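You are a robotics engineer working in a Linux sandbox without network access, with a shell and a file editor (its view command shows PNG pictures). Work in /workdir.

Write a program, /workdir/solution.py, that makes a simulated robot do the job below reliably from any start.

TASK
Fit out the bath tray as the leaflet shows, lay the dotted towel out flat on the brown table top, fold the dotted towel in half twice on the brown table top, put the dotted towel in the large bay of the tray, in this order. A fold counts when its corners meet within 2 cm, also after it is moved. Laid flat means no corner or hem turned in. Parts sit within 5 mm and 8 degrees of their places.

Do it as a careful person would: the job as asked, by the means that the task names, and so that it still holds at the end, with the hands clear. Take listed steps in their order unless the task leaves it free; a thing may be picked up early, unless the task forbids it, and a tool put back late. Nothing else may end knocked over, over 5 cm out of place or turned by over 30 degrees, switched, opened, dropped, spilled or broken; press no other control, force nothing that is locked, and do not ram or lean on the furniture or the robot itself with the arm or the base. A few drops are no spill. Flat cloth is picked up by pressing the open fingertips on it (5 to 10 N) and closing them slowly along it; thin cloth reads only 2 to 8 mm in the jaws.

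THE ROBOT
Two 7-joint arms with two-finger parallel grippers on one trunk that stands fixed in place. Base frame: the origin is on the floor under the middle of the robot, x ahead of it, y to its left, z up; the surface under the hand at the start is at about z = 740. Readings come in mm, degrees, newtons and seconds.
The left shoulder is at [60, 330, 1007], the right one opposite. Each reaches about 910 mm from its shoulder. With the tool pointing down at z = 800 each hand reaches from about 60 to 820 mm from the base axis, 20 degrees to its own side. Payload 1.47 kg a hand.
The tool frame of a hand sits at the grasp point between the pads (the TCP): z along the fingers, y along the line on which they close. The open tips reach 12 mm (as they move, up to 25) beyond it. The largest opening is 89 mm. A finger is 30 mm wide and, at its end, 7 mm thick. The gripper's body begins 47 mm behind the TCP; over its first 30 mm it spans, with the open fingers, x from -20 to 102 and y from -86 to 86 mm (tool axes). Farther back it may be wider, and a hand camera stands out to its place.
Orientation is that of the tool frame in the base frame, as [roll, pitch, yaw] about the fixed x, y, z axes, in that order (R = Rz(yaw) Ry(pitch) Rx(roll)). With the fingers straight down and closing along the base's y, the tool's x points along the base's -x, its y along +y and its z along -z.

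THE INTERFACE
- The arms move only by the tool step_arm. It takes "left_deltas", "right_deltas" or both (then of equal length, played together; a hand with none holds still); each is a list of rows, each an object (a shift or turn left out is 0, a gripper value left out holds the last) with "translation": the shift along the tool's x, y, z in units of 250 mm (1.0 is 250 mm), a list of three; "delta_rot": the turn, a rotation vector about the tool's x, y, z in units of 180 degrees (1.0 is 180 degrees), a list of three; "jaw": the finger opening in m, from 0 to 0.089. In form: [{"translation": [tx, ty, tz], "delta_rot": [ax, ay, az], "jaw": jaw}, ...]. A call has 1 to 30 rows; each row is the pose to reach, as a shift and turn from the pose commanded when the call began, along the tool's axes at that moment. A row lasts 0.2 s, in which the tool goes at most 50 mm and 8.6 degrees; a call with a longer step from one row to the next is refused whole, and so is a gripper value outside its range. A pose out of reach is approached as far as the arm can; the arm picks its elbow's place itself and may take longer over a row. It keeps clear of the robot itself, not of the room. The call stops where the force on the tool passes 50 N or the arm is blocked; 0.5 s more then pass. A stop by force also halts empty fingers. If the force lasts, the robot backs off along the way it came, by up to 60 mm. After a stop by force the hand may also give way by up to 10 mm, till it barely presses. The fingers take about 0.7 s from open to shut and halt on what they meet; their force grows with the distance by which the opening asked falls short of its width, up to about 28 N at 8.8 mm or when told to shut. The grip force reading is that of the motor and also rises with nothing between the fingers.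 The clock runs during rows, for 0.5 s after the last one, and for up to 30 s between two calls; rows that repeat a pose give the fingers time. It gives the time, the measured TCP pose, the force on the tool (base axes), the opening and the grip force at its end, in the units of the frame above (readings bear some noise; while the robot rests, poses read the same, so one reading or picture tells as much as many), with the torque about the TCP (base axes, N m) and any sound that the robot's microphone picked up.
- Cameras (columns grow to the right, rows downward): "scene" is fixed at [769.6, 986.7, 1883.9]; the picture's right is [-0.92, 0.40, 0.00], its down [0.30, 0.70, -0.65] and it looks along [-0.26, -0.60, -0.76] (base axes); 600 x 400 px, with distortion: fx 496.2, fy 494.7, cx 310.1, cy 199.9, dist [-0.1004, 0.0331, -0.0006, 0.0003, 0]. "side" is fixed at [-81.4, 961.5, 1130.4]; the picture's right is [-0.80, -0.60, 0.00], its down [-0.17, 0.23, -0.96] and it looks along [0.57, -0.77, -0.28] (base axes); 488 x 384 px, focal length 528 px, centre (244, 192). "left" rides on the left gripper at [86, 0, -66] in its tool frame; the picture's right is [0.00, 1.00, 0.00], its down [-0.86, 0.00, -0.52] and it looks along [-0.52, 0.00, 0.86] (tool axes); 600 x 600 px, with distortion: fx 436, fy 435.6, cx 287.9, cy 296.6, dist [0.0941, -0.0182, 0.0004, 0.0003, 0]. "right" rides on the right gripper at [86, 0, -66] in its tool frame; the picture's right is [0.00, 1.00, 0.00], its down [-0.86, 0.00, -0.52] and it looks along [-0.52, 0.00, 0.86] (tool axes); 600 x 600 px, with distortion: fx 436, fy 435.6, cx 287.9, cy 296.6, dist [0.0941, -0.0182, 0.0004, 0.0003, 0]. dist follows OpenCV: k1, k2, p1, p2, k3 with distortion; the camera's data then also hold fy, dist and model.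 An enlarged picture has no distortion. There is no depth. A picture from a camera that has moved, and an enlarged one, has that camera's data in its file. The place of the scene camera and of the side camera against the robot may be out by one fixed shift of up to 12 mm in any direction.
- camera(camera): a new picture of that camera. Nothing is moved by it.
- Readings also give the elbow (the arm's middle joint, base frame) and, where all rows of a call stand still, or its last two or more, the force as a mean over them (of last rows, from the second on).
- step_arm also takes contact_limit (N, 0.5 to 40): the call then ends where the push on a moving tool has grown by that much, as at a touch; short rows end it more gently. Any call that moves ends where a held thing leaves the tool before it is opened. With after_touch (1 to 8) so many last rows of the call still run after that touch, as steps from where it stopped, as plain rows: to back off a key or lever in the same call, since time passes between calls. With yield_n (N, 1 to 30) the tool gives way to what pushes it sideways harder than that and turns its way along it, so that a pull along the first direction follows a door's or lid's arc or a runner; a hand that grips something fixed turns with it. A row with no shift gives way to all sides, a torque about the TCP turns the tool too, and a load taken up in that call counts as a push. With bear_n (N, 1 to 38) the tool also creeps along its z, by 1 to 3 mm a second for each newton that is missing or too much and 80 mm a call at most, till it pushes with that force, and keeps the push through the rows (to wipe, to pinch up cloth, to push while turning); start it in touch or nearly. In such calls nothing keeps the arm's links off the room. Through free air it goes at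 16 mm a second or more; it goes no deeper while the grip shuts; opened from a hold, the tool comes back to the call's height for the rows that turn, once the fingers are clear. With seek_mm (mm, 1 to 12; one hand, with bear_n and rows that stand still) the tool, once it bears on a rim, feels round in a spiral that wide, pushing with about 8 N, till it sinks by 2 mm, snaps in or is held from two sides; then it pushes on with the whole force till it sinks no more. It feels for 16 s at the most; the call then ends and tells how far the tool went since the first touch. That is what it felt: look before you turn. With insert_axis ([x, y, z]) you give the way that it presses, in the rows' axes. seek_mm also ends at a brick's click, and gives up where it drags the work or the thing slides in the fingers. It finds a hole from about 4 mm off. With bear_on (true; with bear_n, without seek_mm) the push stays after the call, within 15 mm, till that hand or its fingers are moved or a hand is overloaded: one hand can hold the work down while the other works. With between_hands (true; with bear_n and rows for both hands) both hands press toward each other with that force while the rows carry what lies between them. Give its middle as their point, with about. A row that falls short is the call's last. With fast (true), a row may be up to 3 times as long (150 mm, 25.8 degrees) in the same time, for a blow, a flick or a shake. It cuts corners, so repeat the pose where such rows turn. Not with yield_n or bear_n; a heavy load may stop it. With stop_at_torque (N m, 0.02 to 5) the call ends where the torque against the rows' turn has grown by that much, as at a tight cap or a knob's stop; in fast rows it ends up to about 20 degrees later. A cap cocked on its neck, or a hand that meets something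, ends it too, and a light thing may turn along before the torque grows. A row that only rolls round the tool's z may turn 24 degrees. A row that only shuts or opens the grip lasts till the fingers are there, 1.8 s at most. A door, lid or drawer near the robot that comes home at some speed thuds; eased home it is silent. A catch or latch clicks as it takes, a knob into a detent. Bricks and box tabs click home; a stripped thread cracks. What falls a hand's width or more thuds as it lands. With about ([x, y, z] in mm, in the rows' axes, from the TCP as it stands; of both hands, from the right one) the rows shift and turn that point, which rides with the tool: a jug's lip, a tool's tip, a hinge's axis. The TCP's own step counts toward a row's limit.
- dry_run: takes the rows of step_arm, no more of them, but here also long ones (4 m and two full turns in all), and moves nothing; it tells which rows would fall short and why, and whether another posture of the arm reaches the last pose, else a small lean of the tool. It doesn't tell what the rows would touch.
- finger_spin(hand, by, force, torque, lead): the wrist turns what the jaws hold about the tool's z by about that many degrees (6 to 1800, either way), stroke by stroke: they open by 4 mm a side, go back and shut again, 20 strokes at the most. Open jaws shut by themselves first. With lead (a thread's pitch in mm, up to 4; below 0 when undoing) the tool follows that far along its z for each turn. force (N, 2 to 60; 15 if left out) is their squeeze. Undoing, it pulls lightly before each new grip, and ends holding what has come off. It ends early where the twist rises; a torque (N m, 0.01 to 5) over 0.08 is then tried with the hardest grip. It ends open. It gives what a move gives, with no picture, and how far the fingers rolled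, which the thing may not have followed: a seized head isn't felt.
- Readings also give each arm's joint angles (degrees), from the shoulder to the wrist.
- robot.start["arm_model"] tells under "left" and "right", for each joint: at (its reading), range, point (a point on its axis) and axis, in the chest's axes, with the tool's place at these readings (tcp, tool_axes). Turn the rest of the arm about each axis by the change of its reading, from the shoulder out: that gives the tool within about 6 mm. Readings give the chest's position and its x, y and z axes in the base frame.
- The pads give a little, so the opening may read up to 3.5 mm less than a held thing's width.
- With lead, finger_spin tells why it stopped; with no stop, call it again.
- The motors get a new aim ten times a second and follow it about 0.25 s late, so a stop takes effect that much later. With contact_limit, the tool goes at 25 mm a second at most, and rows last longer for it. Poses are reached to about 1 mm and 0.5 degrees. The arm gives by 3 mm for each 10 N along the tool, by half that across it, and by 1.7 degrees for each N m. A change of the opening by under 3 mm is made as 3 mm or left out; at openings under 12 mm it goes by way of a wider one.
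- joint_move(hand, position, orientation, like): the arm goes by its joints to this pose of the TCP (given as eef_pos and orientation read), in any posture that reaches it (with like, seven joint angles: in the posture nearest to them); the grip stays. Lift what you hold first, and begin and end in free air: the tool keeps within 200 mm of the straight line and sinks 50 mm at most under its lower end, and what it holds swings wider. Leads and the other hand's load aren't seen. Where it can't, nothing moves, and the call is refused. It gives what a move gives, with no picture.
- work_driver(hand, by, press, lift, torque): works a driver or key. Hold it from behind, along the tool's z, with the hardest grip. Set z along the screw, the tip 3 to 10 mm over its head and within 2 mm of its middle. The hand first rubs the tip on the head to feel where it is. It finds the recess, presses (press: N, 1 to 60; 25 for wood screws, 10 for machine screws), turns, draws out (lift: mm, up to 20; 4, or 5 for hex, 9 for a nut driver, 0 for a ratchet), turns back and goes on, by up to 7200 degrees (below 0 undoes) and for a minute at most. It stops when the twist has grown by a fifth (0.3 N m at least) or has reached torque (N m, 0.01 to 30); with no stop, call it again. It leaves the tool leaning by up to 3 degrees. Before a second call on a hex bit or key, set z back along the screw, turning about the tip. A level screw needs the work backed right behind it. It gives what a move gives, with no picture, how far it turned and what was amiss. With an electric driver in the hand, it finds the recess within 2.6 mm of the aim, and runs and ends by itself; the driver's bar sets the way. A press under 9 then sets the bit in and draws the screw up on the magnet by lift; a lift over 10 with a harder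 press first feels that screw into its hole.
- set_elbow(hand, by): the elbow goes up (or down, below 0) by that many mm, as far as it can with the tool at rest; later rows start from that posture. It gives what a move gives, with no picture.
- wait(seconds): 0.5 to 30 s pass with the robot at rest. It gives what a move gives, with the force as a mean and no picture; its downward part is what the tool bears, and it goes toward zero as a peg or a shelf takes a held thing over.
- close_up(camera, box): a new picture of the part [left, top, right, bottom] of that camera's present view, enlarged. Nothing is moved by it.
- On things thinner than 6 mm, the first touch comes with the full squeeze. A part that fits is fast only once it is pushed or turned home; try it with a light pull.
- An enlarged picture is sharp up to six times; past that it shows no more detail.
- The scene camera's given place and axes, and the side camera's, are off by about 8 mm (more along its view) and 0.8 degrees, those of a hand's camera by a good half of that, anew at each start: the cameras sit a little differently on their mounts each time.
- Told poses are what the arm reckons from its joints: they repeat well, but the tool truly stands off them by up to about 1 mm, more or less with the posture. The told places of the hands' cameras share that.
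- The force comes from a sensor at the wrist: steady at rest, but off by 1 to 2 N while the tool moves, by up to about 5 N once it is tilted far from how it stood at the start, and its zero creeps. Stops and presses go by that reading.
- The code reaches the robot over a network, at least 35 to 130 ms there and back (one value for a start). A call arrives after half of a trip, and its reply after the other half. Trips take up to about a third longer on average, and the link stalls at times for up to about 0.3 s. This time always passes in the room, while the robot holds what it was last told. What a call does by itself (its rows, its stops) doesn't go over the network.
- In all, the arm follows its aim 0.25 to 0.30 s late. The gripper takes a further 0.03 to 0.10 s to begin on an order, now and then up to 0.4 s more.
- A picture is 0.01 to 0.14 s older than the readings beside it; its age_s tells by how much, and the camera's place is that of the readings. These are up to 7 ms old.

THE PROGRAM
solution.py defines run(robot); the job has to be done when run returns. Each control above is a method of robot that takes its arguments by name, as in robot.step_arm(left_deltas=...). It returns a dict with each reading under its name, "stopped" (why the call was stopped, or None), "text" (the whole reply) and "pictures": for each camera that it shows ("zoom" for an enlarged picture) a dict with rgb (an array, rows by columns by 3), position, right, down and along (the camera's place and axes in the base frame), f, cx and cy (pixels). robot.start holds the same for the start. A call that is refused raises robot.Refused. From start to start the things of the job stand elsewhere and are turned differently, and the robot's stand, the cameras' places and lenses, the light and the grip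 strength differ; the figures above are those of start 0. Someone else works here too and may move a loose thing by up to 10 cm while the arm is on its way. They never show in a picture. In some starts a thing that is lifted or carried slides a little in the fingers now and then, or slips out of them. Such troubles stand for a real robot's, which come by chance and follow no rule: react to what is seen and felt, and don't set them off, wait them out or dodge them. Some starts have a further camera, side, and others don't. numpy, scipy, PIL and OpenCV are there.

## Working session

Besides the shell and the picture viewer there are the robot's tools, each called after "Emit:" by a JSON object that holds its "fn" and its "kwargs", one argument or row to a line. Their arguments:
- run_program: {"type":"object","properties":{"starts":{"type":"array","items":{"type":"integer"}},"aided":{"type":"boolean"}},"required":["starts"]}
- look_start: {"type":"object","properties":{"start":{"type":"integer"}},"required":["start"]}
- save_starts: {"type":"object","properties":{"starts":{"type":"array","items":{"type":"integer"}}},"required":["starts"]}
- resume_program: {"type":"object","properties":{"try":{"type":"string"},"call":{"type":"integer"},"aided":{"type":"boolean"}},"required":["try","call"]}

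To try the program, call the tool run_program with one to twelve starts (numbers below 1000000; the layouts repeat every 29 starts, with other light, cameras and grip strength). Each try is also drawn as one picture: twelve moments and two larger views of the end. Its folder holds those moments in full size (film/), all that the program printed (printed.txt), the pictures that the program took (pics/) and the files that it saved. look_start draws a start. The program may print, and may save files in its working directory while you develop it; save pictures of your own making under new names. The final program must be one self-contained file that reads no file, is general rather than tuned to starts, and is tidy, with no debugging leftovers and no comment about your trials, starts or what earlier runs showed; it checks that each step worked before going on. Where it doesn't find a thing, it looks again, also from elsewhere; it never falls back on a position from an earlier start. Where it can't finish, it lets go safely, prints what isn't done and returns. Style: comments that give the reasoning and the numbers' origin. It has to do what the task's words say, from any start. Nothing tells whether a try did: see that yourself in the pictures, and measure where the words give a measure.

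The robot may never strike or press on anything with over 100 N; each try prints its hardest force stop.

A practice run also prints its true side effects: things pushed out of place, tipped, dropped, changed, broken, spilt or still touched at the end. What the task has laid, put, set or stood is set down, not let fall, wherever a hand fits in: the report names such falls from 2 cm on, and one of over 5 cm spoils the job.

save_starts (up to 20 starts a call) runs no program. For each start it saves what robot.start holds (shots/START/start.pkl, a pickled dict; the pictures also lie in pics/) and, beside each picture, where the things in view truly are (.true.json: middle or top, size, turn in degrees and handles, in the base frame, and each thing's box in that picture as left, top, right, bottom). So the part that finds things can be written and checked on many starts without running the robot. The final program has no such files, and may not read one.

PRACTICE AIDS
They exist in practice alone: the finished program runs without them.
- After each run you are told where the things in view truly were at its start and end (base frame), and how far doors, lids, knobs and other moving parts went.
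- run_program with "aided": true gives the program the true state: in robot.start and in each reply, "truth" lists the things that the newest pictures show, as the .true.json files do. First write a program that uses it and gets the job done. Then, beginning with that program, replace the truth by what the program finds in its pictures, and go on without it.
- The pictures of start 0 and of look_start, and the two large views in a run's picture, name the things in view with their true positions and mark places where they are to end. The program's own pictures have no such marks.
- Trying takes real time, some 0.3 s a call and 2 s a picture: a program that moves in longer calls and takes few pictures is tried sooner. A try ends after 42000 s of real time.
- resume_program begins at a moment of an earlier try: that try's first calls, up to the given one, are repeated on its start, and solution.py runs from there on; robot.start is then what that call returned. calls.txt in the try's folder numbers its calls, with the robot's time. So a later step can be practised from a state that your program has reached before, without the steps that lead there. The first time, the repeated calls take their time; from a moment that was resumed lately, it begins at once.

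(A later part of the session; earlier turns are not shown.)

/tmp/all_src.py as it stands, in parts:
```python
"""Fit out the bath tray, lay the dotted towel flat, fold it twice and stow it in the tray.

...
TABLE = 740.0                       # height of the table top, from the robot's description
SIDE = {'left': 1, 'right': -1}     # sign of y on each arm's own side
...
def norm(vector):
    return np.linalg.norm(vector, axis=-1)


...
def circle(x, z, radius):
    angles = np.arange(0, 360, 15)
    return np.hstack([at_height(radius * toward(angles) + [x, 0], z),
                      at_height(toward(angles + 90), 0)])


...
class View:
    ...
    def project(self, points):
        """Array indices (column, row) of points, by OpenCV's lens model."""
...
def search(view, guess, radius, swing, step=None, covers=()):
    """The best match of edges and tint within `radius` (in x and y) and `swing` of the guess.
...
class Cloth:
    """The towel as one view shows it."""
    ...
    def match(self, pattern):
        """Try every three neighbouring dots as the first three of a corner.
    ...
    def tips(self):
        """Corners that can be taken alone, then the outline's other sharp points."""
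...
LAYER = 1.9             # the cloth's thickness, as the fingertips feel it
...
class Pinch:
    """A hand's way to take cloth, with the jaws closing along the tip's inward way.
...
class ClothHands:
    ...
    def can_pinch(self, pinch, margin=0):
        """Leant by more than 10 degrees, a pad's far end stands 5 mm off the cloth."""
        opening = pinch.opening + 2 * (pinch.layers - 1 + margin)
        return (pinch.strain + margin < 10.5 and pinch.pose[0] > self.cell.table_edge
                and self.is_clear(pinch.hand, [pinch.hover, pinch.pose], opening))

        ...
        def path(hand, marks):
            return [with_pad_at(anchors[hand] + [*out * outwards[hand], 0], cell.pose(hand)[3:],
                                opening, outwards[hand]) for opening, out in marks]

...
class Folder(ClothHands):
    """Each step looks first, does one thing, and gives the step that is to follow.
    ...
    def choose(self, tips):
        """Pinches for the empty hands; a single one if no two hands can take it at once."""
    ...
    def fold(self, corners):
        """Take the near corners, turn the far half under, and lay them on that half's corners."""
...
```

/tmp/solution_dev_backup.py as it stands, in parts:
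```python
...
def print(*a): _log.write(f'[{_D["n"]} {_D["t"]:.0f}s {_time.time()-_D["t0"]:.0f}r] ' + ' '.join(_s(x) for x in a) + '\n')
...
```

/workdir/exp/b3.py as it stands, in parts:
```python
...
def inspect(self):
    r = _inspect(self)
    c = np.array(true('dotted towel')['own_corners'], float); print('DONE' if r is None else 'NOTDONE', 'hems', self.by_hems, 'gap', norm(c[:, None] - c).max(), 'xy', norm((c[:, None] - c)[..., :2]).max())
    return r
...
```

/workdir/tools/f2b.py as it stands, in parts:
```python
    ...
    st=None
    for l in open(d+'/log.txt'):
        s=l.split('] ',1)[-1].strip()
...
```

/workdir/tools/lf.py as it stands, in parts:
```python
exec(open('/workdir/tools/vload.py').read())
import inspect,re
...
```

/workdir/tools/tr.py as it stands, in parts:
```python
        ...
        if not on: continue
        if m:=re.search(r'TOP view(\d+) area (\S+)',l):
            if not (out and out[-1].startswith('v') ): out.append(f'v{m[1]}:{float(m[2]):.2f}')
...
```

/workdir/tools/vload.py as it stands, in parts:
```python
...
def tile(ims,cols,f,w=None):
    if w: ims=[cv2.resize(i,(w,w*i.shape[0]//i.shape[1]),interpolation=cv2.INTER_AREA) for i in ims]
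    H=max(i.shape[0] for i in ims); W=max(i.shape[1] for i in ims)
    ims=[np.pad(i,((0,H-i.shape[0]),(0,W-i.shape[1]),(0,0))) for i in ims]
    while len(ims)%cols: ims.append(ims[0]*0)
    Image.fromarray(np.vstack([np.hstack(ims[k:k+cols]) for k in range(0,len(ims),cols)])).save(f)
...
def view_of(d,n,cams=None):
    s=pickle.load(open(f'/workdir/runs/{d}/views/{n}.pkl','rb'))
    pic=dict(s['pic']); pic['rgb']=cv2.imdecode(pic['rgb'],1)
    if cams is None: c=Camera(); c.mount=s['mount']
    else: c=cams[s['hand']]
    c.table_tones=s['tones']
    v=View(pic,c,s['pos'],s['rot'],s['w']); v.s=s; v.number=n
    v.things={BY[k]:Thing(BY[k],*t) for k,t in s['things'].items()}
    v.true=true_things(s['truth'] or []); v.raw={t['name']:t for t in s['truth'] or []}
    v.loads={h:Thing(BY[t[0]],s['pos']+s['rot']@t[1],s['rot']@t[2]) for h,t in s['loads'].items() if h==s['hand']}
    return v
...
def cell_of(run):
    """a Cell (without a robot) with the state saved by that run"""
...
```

View /tmp/v/a.png

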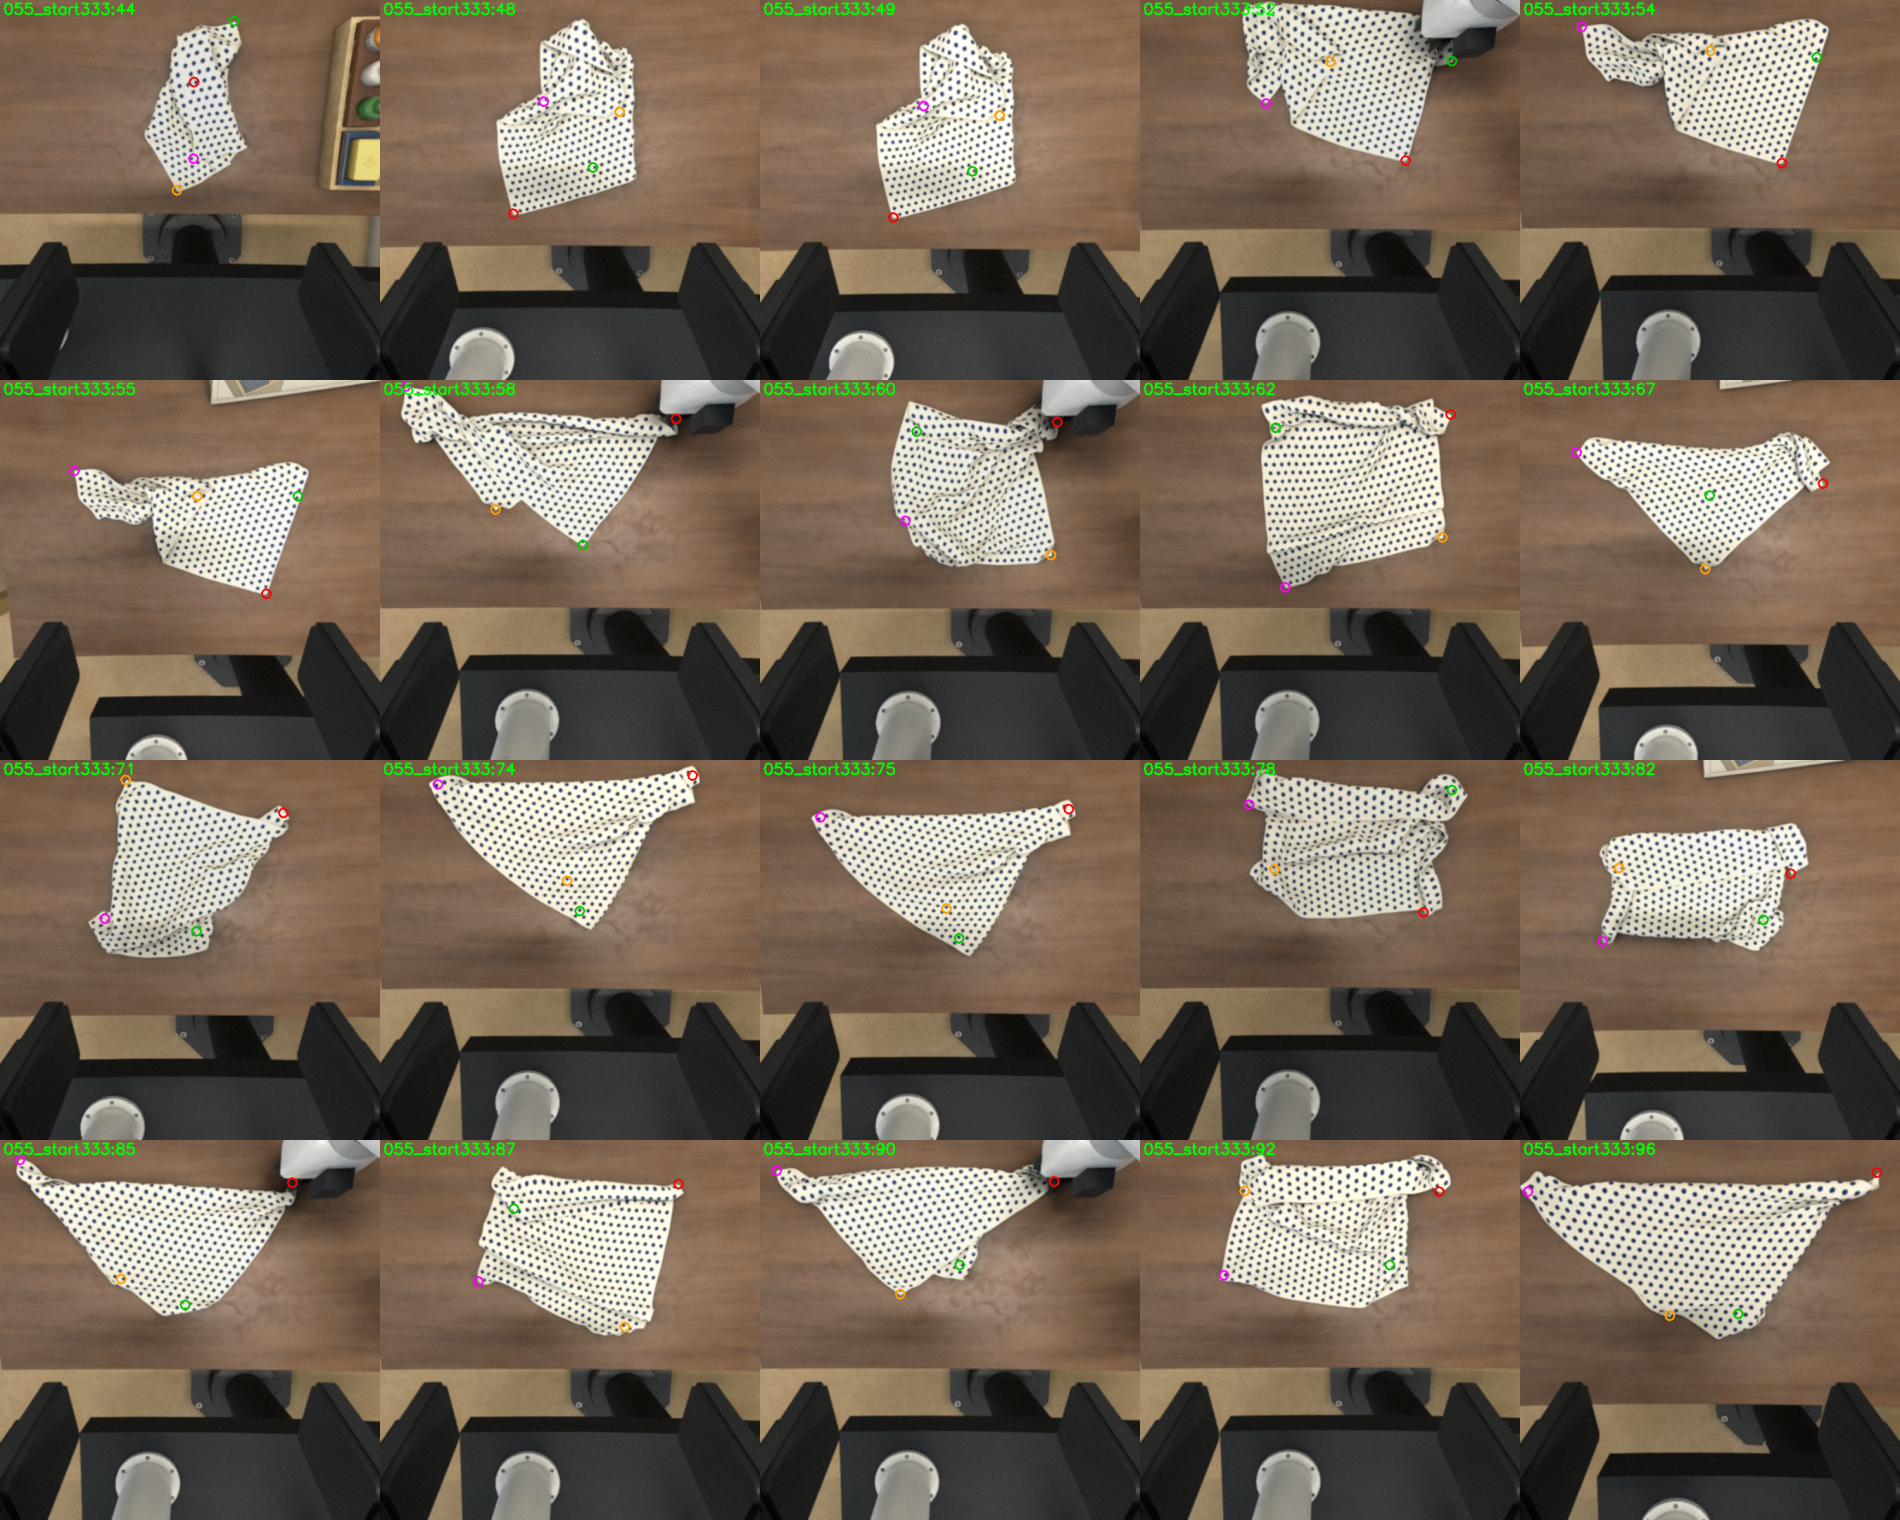

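```bash
cd /workdir; W=200 python3 tools/sp.py '047_*' '048_*' '036_*' '035_*' | cut -c1-220
```

```text
047:270 C3C1:440=0.58 C2C1:355=1.01 FOLD D pxp0:374=0.78 C2C1:358=1.01 FOLD D pxp0:373=0.55 pxp3:130D pxpx:358=0.51 pxp0:379=0.56 pxC1:304=0.63 p3C1:438=0.50 p2C1:337=0.38 pxp1:383=0.39 C3px:186D C3px:368=0.8
047:271 C3p1:440=0.58 C2p1:354=1.01 FOLD D pxp0:366=0.95 C2C1:348=1.01 FOLD FOLD UNF D D pxpx:383=0.62 C2C1:335=0.99 FOLD 
047:272 pxp1:366=0.55 p3C2:266=0.54 C0C2:441=0.45 p1C2:331=0.69 C0px:265=0.54 p1px:208D p1p3:376=0.51 C0p2:440=0.47 C0p3:360=1.01 C0p3:352=0.98 FOLD 
047:274 UNF UNF UNF UNF UNF UNF UNF UNF UNF UNF UNF UNF UNF UNF UNF UNF UNF UNF UNF UNF UNF 
047:277 pxCx:154D p0C3:343=1.02 FOLD UNF D C0C2:380=0.63 pxpx:375=0.62 C1C2:283=0.49 C0C2:441=0.45 pxC2:258=0.55 p2Cx:301=0.49 CxCx:373=0.51 C2p1:308=0.55 C3px:334=0.75 C2p1:351=1.00 UNF D D pxpx:346=0.54 p2p
047:283 pxp3:304=0.45 p0C3:332=1.01 FOLD UNF D C1p3:320=0.63 C0px:412=0.55 C0p1:242=0.54 p1C2:299=0.63 CxC2:435=0.43 CxC3:262=0.34 pxC3:425=0.42 C0C3:364=0.37 pxp3:402=0.37 UNF UNF UNF p1p3:439=0.41 C2p3:196D
047:287 p1p3:439=0.61 C0p3:353=1.00 FOLD UNF D C1C2:366=1.02 FOLD UNF D D p0Cx:400=0.64 C1C2:350=1.01 FOLD UNF D pxp2:334=0.40 C1px:431=0.43 C0p3:341=0.75 C1px:271=0.50 C0px:262=0.46 p1px:403=0.47 p0C2:440=0.
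047:288 C3C1:440=0.58 C2C1:339=1.01 FOLD UNF D D pxC0:393=0.80 p2C1:358=1.02 FOLD UNF D D p2C0:440=0.53 C1C0:248=0.45 C2C0:439=0.41 UNF D UNF D pxp0:378=0.84 C2C1:347=1.00 FOLD 
047:290 pxC3:328=0.70 C0C3:348=1.01 FOLD UNF D CxC2:312=0.68 p1C2:376=0.73 p0C3:335=0.98 FOLD UNF D p0C2:346=0.66 C1C2:342=1.00 C1C2:362=1.01 UNF D pxpx:166D C0p3:347=0.47 pxC2:435=0.46 p3C2:244=0.40 pxC2:413
047:292 p1p3:440=0.63 D pxC3:386=0.72 p1C2:337=1.01 FOLD FOLD FOLD UNF D C0px:354=0.39 pxC2:395=0.69 C0p3:348=1.00 FOLD FOLD FOLD UNF D pxp3:249=0.42 p0Cx:204D UNF D p1p2:396=0.45 pxp2:394=0.41 p0p3:350=0.93 
047:293 p1C3:440D pxCx:352=0.55 UNF p0C3:348=0.87 D D pxpx:376D Cxpx:412D pxpx:366D UNF UNF UNF pxpx:366D pxpx:323D UNF pxp3:388=0.38 D p0px:405D p0px:376D UNF D p0px:364D Cxpx:364=0.57 D UNF C0px:373=0.94 D 
047:295 C3px:319=0.36 pxC0:299=0.46 p2C0:441=0.47 C1C0:251=0.59 C2p0:440=0.33 p3p0:296=0.36 p3p0:305=0.56 pxp0:260=0.40 C2p0:440=0.38 p3p0:334=0.52 C2px:233D C2px:370=0.91 C3C0:364=0.98 FOLD C3C0:365=0.89 C3C
048:296 pxC3:441=0.48 p1C3:440=0.54 p0C3:340=1.01 FOLD 
048:297 pxC3:273=0.47 C1C3:441=0.58 C0C3:347=1.01 FOLD UNF D C1px:383=0.60 C0px:400=0.59 C0C1:244=0.51 C2C1:359=0.71 p3px:245=0.49 C2Cx:247=0.45 p3Cx:365=0.51 p3C0:299=0.56 p2C0:439=0.38 pxp0:174D 
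048:298 p3p1:439=0.52 C2p1:352=0.93 C3C0:371=1.01 FOLD 
048:300 C3C1:439=0.59 C2C1:373=0.97 C2C1:337=0.92 FOLD UNF D 
048:302 p1C3:440=0.55 C0C3:348=1.00 FOLD 
048:304 C3px:376=0.41 D p2px:414=0.54 p2C1:364=1.02 FOLD UNF D p3px:340=0.27 pxpx:371=0.57 C2p1:312=0.63 p3px:421=0.42 pxC0:400=0.68 C1C0:236=0.44 p2C0:432=0.46 pxp0:346=0.64 C2p1:320=0.92 C3p0:326=0.94 
048:305 C3C1:440=0.58 C2C1:353=1.01 FOLD UNF p3p1:331=1.01 p3p1:340=0.94 p3p1:324=0.92 p3p1:321=0.92 p3p1:323=0.92 p3p1:322=0.93 p3p1:322=0.91 p3p1:321=0.85 C3p0:280=0.52 C2px:243=0.45 p3C0:374=0.69 C2px:234D
048:307 C3C1:441=0.54 C2C1:349=1.01 FOLD UNF p3p1:316=0.26 pxp0:399=0.30 D p2Cx:406=0.48 C2Cx:439=0.45 p3Cx:344=0.87 C2p1:338=0.99 C2p1:353=1.01 FOLD UNF p2p1:321=0.64 CxC0:418=0.65 p2C0:439=0.47 p3C0:339=0.4
048:310 C3p1:439=0.52 C2p1:326=0.91 FOLD D UNF p3p0:335=0.99 FOLD FOLD UNF D UNF D UNF D pxCx:217D D D D UNF D UNF D D UNF D D D D D UNF D D UNF D D UNF D D D D D UNF D UNF D D UNF D D D D 
048:311 C3px:254=0.27 p3p1:439=0.57 C2p1:327=0.89 p3px:295=0.51 C2Cx:439=0.36 pxCx:401=0.40 C2Cx:439=0.41 C2px:317=0.51 p3p0:320=0.54 pxp0:425=0.59 pxC1:350=0.70 pxC0:255=0.50 C2C0:440=0.42 C1C0:268=0.65 C2p0
048:316 p1p3:439=0.61 C0p3:349=1.00 FOLD UNF UNF UNF D D D UNF D UNF D C2px:295=0.31 C2p1:314=0.29 p2C3:237=0.51 C0C3:357=0.58 C1px:220D p1px:396=0.65 C0C3:348=1.00 FOLD 
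048:320 p1C3:439=0.56 C0C3:349=1.02 FOLD UNF D p1px:324=0.66 C2p3:252=0.57 CxC0:271=0.64 C2C0:415=0.41 pxC0:364=0.54 pxpx:228D p2px:425=0.54 p2C0:439=0.49 p2p1:312=0.58 pxp1:400=0.49 C2p1:299=0.36 pxp1:416=0.
036:174 pxC3:309=0.41 C0C3:358=0.92 C1C2:352=0.93 C0C3:372=0.86 C1C2:363=0.92 C0C3:357=0.93 C1C2:363=0.91 C0C3:355=0.92 C1C2:354=0.92 C0C3:354=0.92 C1C2:349=0.92 C0C3:354=0.92 C1C2:351=0.92 C0C3:352=0.91 C1C2
036:176 p1p3:440=0.60 p1C0:259=0.29 UNF p1C3:440=0.47 D D pxp3:357=0.62 C0p3:364=0.79 C0p3:348=0.89 D p2px:337=0.30 p2px:338=0.84 C2px:366=0.80 p2px:373=0.87 C2px:364=0.87 C2px:355=0.86 C2px:362=0.86 C2px:355
036:177 p1C3:440=0.55 D UNF UNF UNF UNF UNF UNF UNF UNF UNF UNF UNF UNF UNF UNF UNF UNF UNF UNF UNF UNF UNF 
036:183 C3C1:440=0.56 C2C1:340=1.00 FOLD FOLD 
036:184 p1C3:440=0.55 C0px:378=0.92 C0px:369=0.94 C0px:353=0.93 C0px:349=0.94 D p1px:334=0.52 p1C2:331=0.84 C0C3:346=1.01 FOLD FOLD UNF UNF UNF pxpx:322=0.63 p3C0:350=1.01 FOLD FOLD 
036:190 pxCx:156D p1px:374=0.81 p1C0:215D C3C0:440=0.23 CxC0:440=0.58 C3C0:361=1.00 FOLD FOLD UNF UNF UNF UNF UNF UNF UNF UNF UNF UNF UNF UNF UNF UNF UNF UNF 
036:198 D p3px:433=0.52 C2px:307=0.52 C3p1:441=0.55 C3C0:336=1.00 C2C1:353=1.01 FOLD FOLD 
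036:200 p1p3:441=0.53 C0p3:362=0.92 C1C2:347=1.02 FOLD FOLD 
036:204 p1C3:440=0.54 C0C3:364=1.02 FOLD FOLD 
036:207 C3C1:440=0.58 C2C1:340=1.01 FOLD FOLD 
036:220 C3C1:440=0.58 C2C1:344=1.01 FOLD FOLD UNF UNF D C0p2:306=0.47 C1p2:321=0.46 C1px:418=0.66 C0px:402=0.58 C0p1:233D p0C2:440=0.52 C3C2:268=0.45 p0C2:417=0.49 p1p2:312=0.45 pxp2:345=0.71 pxp2:300=0.63 D 
036:224 C3px:440=0.43 pxpx:440=0.28 p1px:440=0.33 pxC2:335=0.75 p1C2:336=0.99 C0C3:338=1.01 C1C2:351=1.01 FOLD FOLD UNF D p3px:254=0.46 C2px:306=0.49 pxp0:352=0.96 C2C1:338=1.00 FOLD FOLD 
035:145 pxC3:299=0.42 C0C3:383=1.01 FOLD FOLD FOLD 
035:147 p1p3:441=0.60 C0p3:353=1.01 
035:148 p1p3:440=0.64 C0p3:362=1.02 FOLD FOLD C1C2:363=1.03 FOLD 
035:149 C3C1:439=0.59 C2C1:348=1.01 FOLD FOLD 
035:151 pxpx:161D C0C3:349=1.01 FOLD FOLD 
035:153 p3p1:440=0.55 C2p1:325=0.88 C3C0:348=1.01 C2p1:337=1.01 FOLD 
035:154 C3C1:441=0.57 p2C1:349=1.01 FOLD FOLD FOLD FOLD pxCx:377=0.52 
035:155 C3C1:440=0.58 C2C1:368=1.02 FOLD FOLD FOLD C3C0:346=1.02 FOLD FOLD 
035:158 C3p1:439=0.53 C2p1:306=0.61 C2p1:322=0.80 
035:161 p3p1:440=0.55 C2p1:366=1.01 FOLD FOLD FOLD p3C0:381=1.02 FOLD FOLD FOLD C2C1:367=1.03 
035:167 pxp3:305=0.53 pxC0:274=0.21 p3C0:339=0.80 C2C1:346=1.00 
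035:171 p1p3:438=0.61 C0p3:357=0.99 FOLD FOLD FOLD C1C2:368=1.03 FOLD FOLD 
('cx', '235-320') 31 flat 0 nearly 0 mean 0.47
('cx', '320-400') 67 flat 5 nearly 19 mean 0.73
('cx', '>400') 32 flat 0 nearly 0 mean 0.49
('diag', '235-320') 2 flat 0 nearly 0 mean 0.36
('diag', '320-400') 12 flat 1 nearly 7 mean 0.82
('diag', '>400') 58 flat 0 nearly 0 mean 0.52
('long', '235-320') 14 flat 0 nearly 0 mean 0.52
('short', '235-320') 15 flat 0 nearly 0 mean 0.51
('short', '320-400') 134 flat 80 nearly 34 mean 0.92
('short', '>400') 1 flat 0 nearly 0 mean 0.23
('xx', '320-400') 11 flat 0 nearly 0 mean 0.58
('xx', '>400') 2 flat 0 nearly 0 mean 0.34
```

```bash
cd /workdir; cat > tools/fp.py <<'EOF'
#!/usr/bin/env python3
"""first pick from the heap, offline"""
exec(open('/workdir/tools/vload.py').read())
import re
ims=[]
for g in sys.argv[1:]:
  for d in sorted(glob.glob('/workdir/runs/'+g)):
    r=os.path.basename(d); t=open(d+'/log.txt').read()
    if '] ROOM' not in t or '> take ' not in t: continue
    head=t[:t.index('> take ')]; m=re.findall(r'TOP view(\d+)',head)
    if not m: continue
    v=view_of(r,int(m[-1])); cell=cell_of(r); cell.things=dict(v.things)
    C=np.array(v.raw['dotted towel']['own_corners'],float)
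    f=Folder(cell); cloth=Cloth(v,C[[1,3],:2].mean(0),330,TABLE+LAYER+1); tips=cloth.tips()
    def name(p):
        dd=norm(C[:,:2]-p); return f'c{dd.argmin()}' if dd.min()<30 else 'x'
    def ok(tip): return ''.join(h[0].upper() if any(f.can_pinch(Pinch(h,tip,fc)) for fc in (1,-1)) else '-' for h in SIDE)
    try: ch=[f'{p.hand[0]}:{name(p.tip.place)}' for p in f.choose(tips)]
    except Trouble as e: ch=str(e)
    good=isinstance(ch,list) and {c[2:] for c in ch}=={'c1','c3'}
    print(r[:3]+':'+r[9:],'L',int(r[9:])%29,'edge %.0f'%cell.table_edge,'OK ' if good else 'BAD',ch,'c1',C[1,:2].round().astype(int),'c3',C[3,:2].round().astype(int),'' if good else ' '.join(f'{name(t.place)}/{t.score:.2f}/{ok(t)}' for t in tips))
    if not good:
        im=v.rgb.astype(np.uint8).copy()
        for k,p in enumerate(v.project(C)): cv2.circle(im,tuple(int(x) for x in p),7,[(255,0,0),(0,200,0),(255,0,255),(255,160,0)][k],2)
        cv2.putText(im,r,(5,22),0,.8,(0,255,0),2); ims.append(im)
if ims: tile(ims[:15],5,'/tmp/v/a.png',380)
EOF
python3 tools/fp.py '047_*' '048_*' '055_*' 2>&1 | cut -c1-250
```

```text
047:270 L 9 edge 395 OK  ['l:c3', 'r:c1'] c1 [714  52] c3 [446 110] 
047:271 L 10 edge 245 OK  ['l:c3', 'r:c1'] c1 [547 -91] c3 [267 -65] 
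047:272 L 11 edge 395 OK  ['l:c3', 'r:c1'] c1 [ 700 -104] c3 [461  -7] 
047:277 L 16 edge 247 BAD ['r:x', 'l:x'] c1 [555 -59] c3 [300  46] x/0.79/LR c1/0.25/LR c3/0.19/LR x/0.13/LR x/0.12/LR x/0.07/LR
047:283 L 22 edge 395 BAD ['r:c3', 'l:x'] c1 [ 741 -153] c3 [ 445 -147] c1/0.28/-- x/0.21/LR x/0.17/LR c3/0.17/LR x/0.16/-R x/0.08/LR
047:287 L 26 edge 296 OK  ['r:c3', 'l:c1'] c1 [602 -14] c3 [342 -68] 
047:288 L 27 edge 297 OK  ['l:c3', 'r:c1'] c1 [ 575 -148] c3 [ 314 -134] 
047:290 L 0 edge 297 BAD ['r:c3', 'l:x'] c1 [618 114] c3 [340 139] c3/0.92/LR x/0.21/LR x/0.20/LR c1/0.20/LR x/0.20/LR x/0.16/LR x/0.12/L- x/0.06/LR
047:292 L 2 edge 196 OK  ['r:c3', 'l:c1'] c1 [503  31] c3 [230   4] 
047:293 L 3 edge 345 OK  ['r:c3', 'l:c1'] c1 [640 -30] c3 [397 -94] 
047:295 L 5 edge 343 BAD ['l:c3', 'r:x'] c1 [717 -81] c3 [437 -36] c3/1.00/LR c1/0.19/-- x/0.13/LR x/0.08/LR x/0.06/LR
048:296 L 6 edge 345 OK  ['r:c3', 'l:c1'] c1 [678 -70] c3 [ 406 -128] 
048:297 L 7 edge 395 BAD ['r:c3', 'l:x'] c1 [706  -8] c3 [407  63] c3/0.92/LR c1/0.29/-R x/0.14/LR x/0.09/LR x/0.07/LR x/0.06/LR
048:298 L 8 edge 396 OK  ['l:c3', 'r:c1'] c1 [716   4] c3 [457  75] 
048:300 L 10 edge 245 OK  ['l:c3', 'r:c1'] c1 [542 -94] c3 [267 -65] 
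048:302 L 12 edge 394 OK  ['r:c3', 'l:c1'] c1 [694  27] c3 [404   5] 
048:304 L 14 edge 295 BAD ['l:c3', 'r:x'] c1 [618 -38] c3 [334  52] c3/0.97/LR x/0.18/LR c1/0.18/LR x/0.09/LR x/0.07/LR c1/0.06/LR
048:305 L 15 edge 346 OK  ['l:c3', 'r:c1'] c1 [662 -45] c3 [419  50] 
048:307 L 17 edge 394 OK  ['l:c3', 'r:c1'] c1 [705 -62] c3 [441  28] 
048:310 L 20 edge 345 OK  ['l:c3', 'r:c1'] c1 [676 -18] c3 [377   7] 
048:311 L 21 edge 395 BAD ['l:c3', 'r:x'] c1 [ 693 -141] c3 [427 -24] c3/0.94/LR x/0.79/LR c1/0.26/-R x/0.19/LR x/0.17/LR x/0.10/LR x/0.06/LR
048:316 L 26 edge 295 OK  ['r:c3', 'l:c1'] c1 [602 -13] c3 [342 -68] 
048:320 L 1 edge 345 OK  ['r:c3', 'l:c1'] c1 [678  45] c3 [382  30] 
055:322 L 3 edge 345 OK  ['r:c3', 'l:c1'] c1 [640 -32] c3 [397 -94] 
055:323 L 4 edge 395 OK  ['l:c3', 'r:c1'] c1 [ 735 -116] c3 [448 -56] 
055:324 L 5 edge 345 BAD ['r:c3', 'l:x'] c1 [717 -81] c3 [437 -36] c3/1.00/LR c1/0.19/-- x/0.14/LR x/0.08/LR x/0.06/LR
055:325 L 6 edge 346 OK  ['r:c3', 'l:c1'] c1 [678 -70] c3 [ 406 -128] 
055:326 L 7 edge 396 BAD ['r:c3', 'l:x'] c1 [706  -8] c3 [407  63] c3/0.92/LR c1/0.27/-R x/0.13/LR x/0.08/LR x/0.07/LR x/0.06/LR
055:327 L 8 edge 395 OK  ['l:c3', 'r:c1'] c1 [716   4] c3 [457  75] 
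055:329 L 10 edge 245 OK  ['l:c3', 'r:c1'] c1 [547 -91] c3 [265 -62] 
055:330 L 11 edge 395 OK  ['l:c3', 'r:c1'] c1 [ 700 -104] c3 [461  -7] 
055:333 L 14 edge 296 BAD ['l:c3', 'r:x'] c1 [618 -42] c3 [334  52] c3/0.97/LR x/0.17/LR c1/0.17/LR x/0.09/LR x/0.07/LR x/0.07/LR
055:334 L 15 edge 346 OK  ['l:c3', 'r:c1'] c1 [662 -46] c3 [419  50] 
055:335 L 16 edge 245 BAD ['r:x', 'l:x'] c1 [555 -59] c3 [300  47] x/0.78/LR c1/0.26/LR c3/0.19/LR x/0.10/LR x/0.09/LR x/0.08/LR
```

View /tmp/v/a.png

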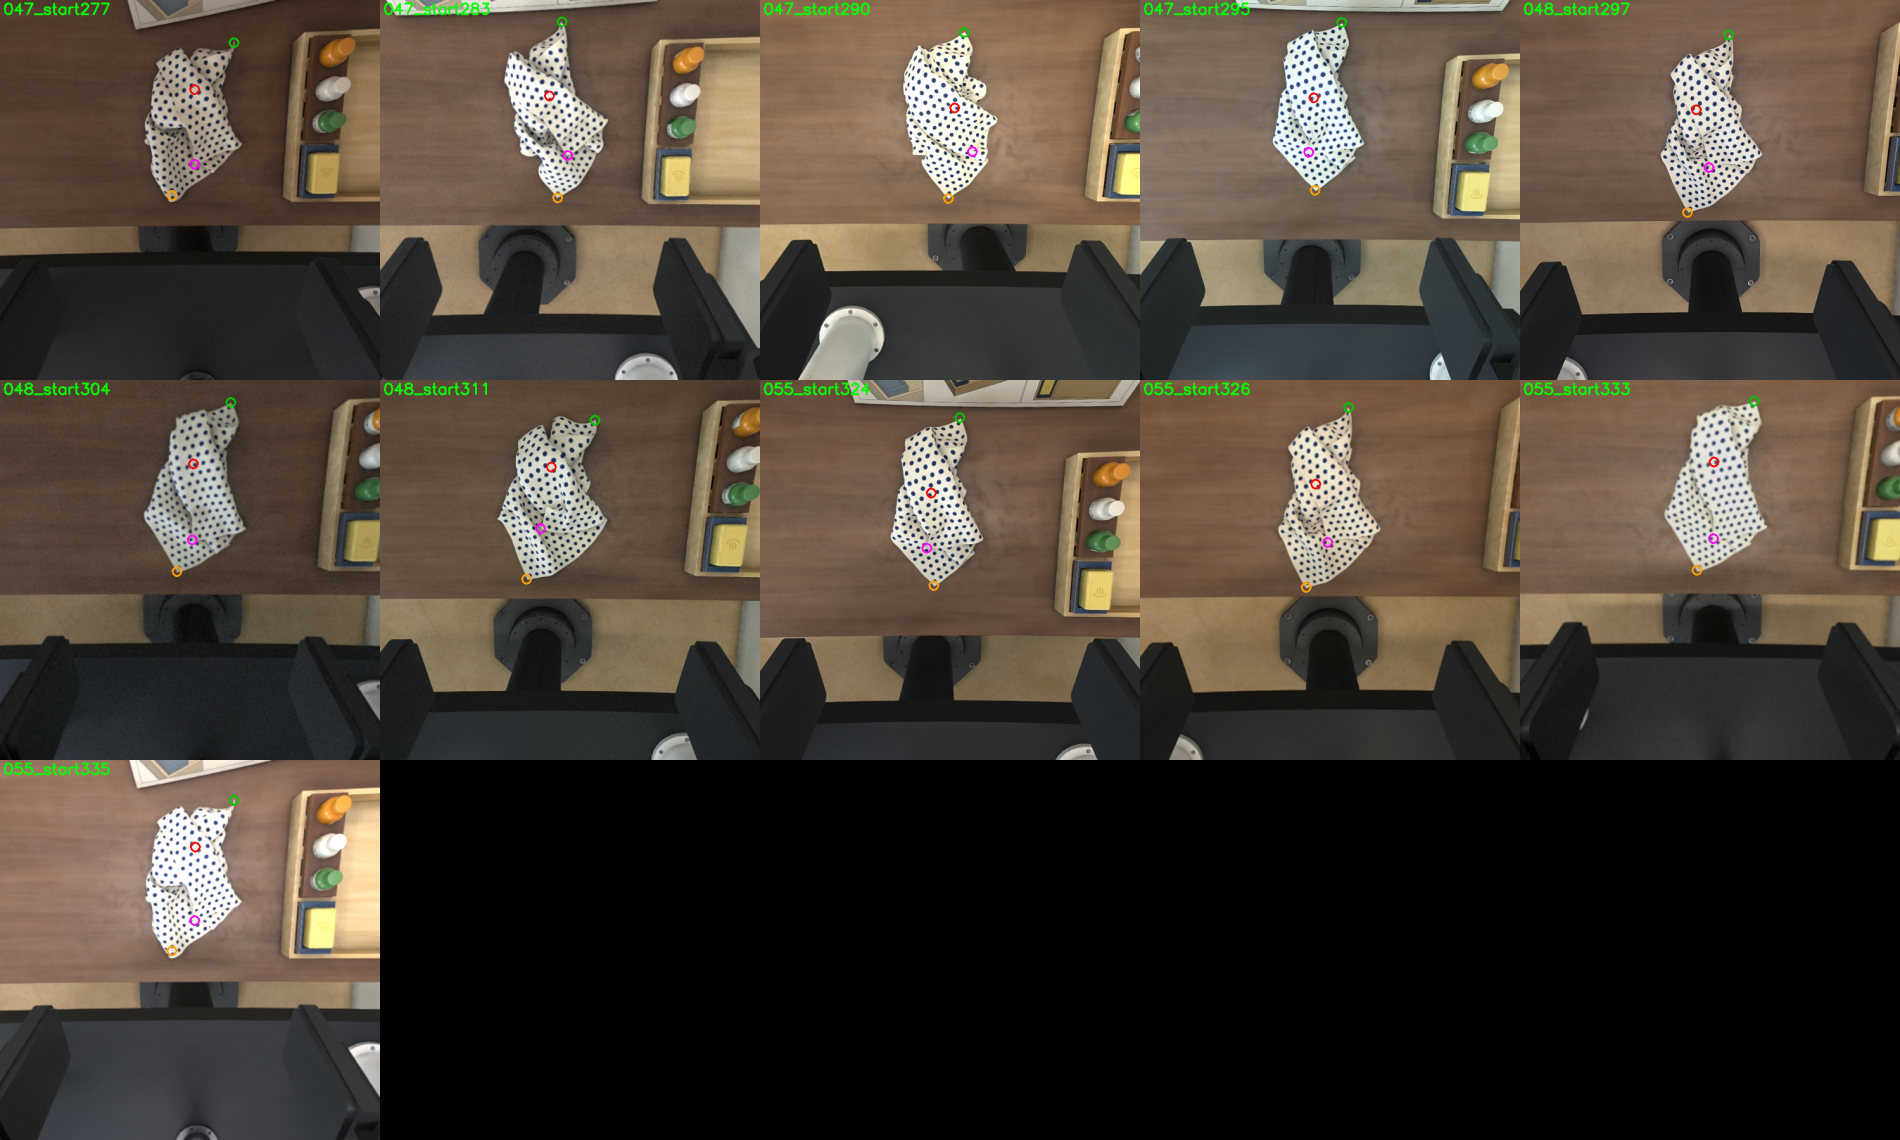

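```bash
cd /workdir; cat > tools/f2c.py <<'EOF'
#!/usr/bin/env python3
"""fold 2: FR and NR relative to FL at each peek"""
import sys,re,ast,glob,numpy as np
def C(l):
    m=re.search(r'(\[\[-?\d+,-?\d+,\d+\],.*?\]\])',l); return np.array(ast.literal_eval(m.group(1))) if m else None
f=lambda v:'('+','.join(f'{x:3.0f}' for x in v)+')'
for g in sys.argv[1:]:
  for d in sorted(glob.glob(f'/workdir/runs/{g}')):
    st=None
    for l in open(d+'/log.txt'):
        s=l.split('] ',1)[-1].strip()
        if s.startswith('TOP'): 
            c=C(s)
            if c is not None: flat=c
            if st=='end' and c is not None:
                print(d[-12:].replace('_start',':'),'c%d'%F[0],out,'END',f(c[F[0]]-c[F[1]])+f(c[N[0]]-c[F[1]]),view); st=None
        elif re.match(r'> fold( |$)',s):
            o=np.argsort(flat[:,0]); N=sorted(o[:2],key=lambda k:flat[k,1]); F=sorted(o[2:],key=lambda k:flat[k,1]); st=None
        elif s.startswith('> fold_again'): st='f'; out=''; n=0
        elif st and s.startswith('look'): view=s.split()[-1]
        elif st and s.startswith('PEEK la') or st and s.startswith('PEEK let'):
            c=C(s); n+=1
            if n>=3: out+=' '+s.split()[1]+f(c[F[0]]-c[F[1]])+f(c[N[0]]-c[F[1]])
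            m=re.search(r'right:(\[.*?\])',s)
            if n==3 and m: out+=' tip'+f(np.array(ast.literal_eval(m[1]))-c[F[1]])
        elif st and s.startswith('> iron') and out: st='end'
        elif s.startswith('Trying'): st=None
EOF
python3 tools/f2c.py '048_*' '055_*'
```

```text
048:296 c3  laid(  5, -9, 38)(  7, -8, 38) tip(  3,-29, 13) let(  2, -5,  9)( 10,  7,  4) END (  2, -5,  9)( 10,  7,  4) view84
048:297 c3  laid(  5,-16, 28)( 10,-10, 34) tip( -1,-28, 11) let(  1,-11,  9)(  5,  6,  8) END (  0,-11,  9)(  4,  6,  9) view86
048:298 c0  laid( 21,-10, 36)( 12, -8, 36) tip(  4,-28, 11) let( 11,  0,  9)(  2,  6,  5) END ( 10,  0,  8)(  2,  6,  4) view79
048:302 c3  laid( 12,-14, 36)( 11,-14, 35) tip( -3,-32, 12) let(  4,-10, 16)(  4,  2, 10) END (  5, -5, 19)(  3,  3, 10) view69
048:304 c1  laid(  4, -7, 35)(  6, -5, 36) tip(  4,-25, 12) let( -5, -5, 13)( -3,  7,  7) END ( -5, -5, 13)( -3,  7,  7) view75
048:310 c0  laid( -2,-15, 27)(  0,-15, 26) tip( -3,-26, 11) let( -8,-17, 20)( -9,-13,  8) END (-10,-15, 15)( -9,-12,  7) view184
048:316 c3  laid(  4,-10, 36)(  6, -9, 35) tip(  4,-29, 13) let(  4,  1,  9)( 10,  8,  6) END ( -2, 25,  1)( -5, 14,  0) view75
048:316 c3  laid( 15,-10, 36)( 12,-10, 36) tip(  2,-30, 12) let( 14, -2, 20)(  9, 11,  7) END ( 14, -2, 20)(  9, 11,  7) view134
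048:320 c3  laid( -2,-14, 32)(  4,-11, 34) tip( -3,-29, 12) let( -8,-14, 18)(  3,  3, 11) END ( -9,-14, 16)(  4,  3,  7) view71
055:322 c3  laid(134,-127, 16)( -6, -1, 32) tip( -5,-16, 13) let(134,-127, 16)(-14,  2, 11) END (135,-120, 12)(-14,  2,  9) view76
055:323 c1  laid( 24, -6, 36)( 12, -4, 36) tip(  1,-24, 12) let( 25,  7, 22)( 18, 11,  1) END ( 17,  8, 19)( 18, 15,  3) view74
055:324 c3  laid( -4,-12, 32)( -1,-11, 32) tip( -4,-26, 12) let(-13, -9, 11)( -7,  1,  2) END (-13, -9, 10)( -7,  2,  2) view69
055:325 c3  laid( 58,-77,  4)(  2, -2, 31) tip(  6,-16, 12) let( 60,-75,  4)( 11, 23,  4) END ( 65,-57,  4)(  5, 23,  0) view81
055:326 c3  laid( 13,-77,  7)(  2, -2, 36) tip( -3,-22, 12) let( 13,-78,  7)( -6,  7,  3) END ( 15,-71,  5)( -6,  8,  3) view73
055:327 c0  laid( 29, -4, 36)( 11, -6, 32) tip(  8,-23, 12) let( 17,  3, 14)(  5,  5, 12) END ( 12,  6, 10)(  5,  6, 10) view78
055:330 c1  laid( 18,-76,  6)( -1,  3, 38) tip( -2,-18, 12) let( 17,-76,  6)( -9, 15, 15) END (  3,-49, 11)(-10, 17,  7) view78
055:330 c2  laid( -9, -5, 21)( -5, -8, 17) tip( -8,-22, -2) let(-15, -7,  2)( -8, -3,  0) END (-15, -8,  3)( -8, -4,  1) view125
055:334 c1  laid(  2, -1, 41)(  3, -6, 35) tip( -3,-24, 13) let(-15,  2,  1)(-11,  3,  0) END (-14,  3,  1)(-11,  3,  0) view71
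055:335 c2  laid( 17, -3, 36)( 14, -6, 32) tip( 10,-24, 10) let(  3,  3,  8)(  0,  9,  1) END ( 12, 30,  7)( -2,  8,  1) view77
055:335 c3  laid( 16, -3, 35)( 22, -1, 35) tip(  8,-21, 11) let( 13,  6, 15)( 23, 19,  3) END ( 11,  6,  9)( 19, 19, -1) view116
```

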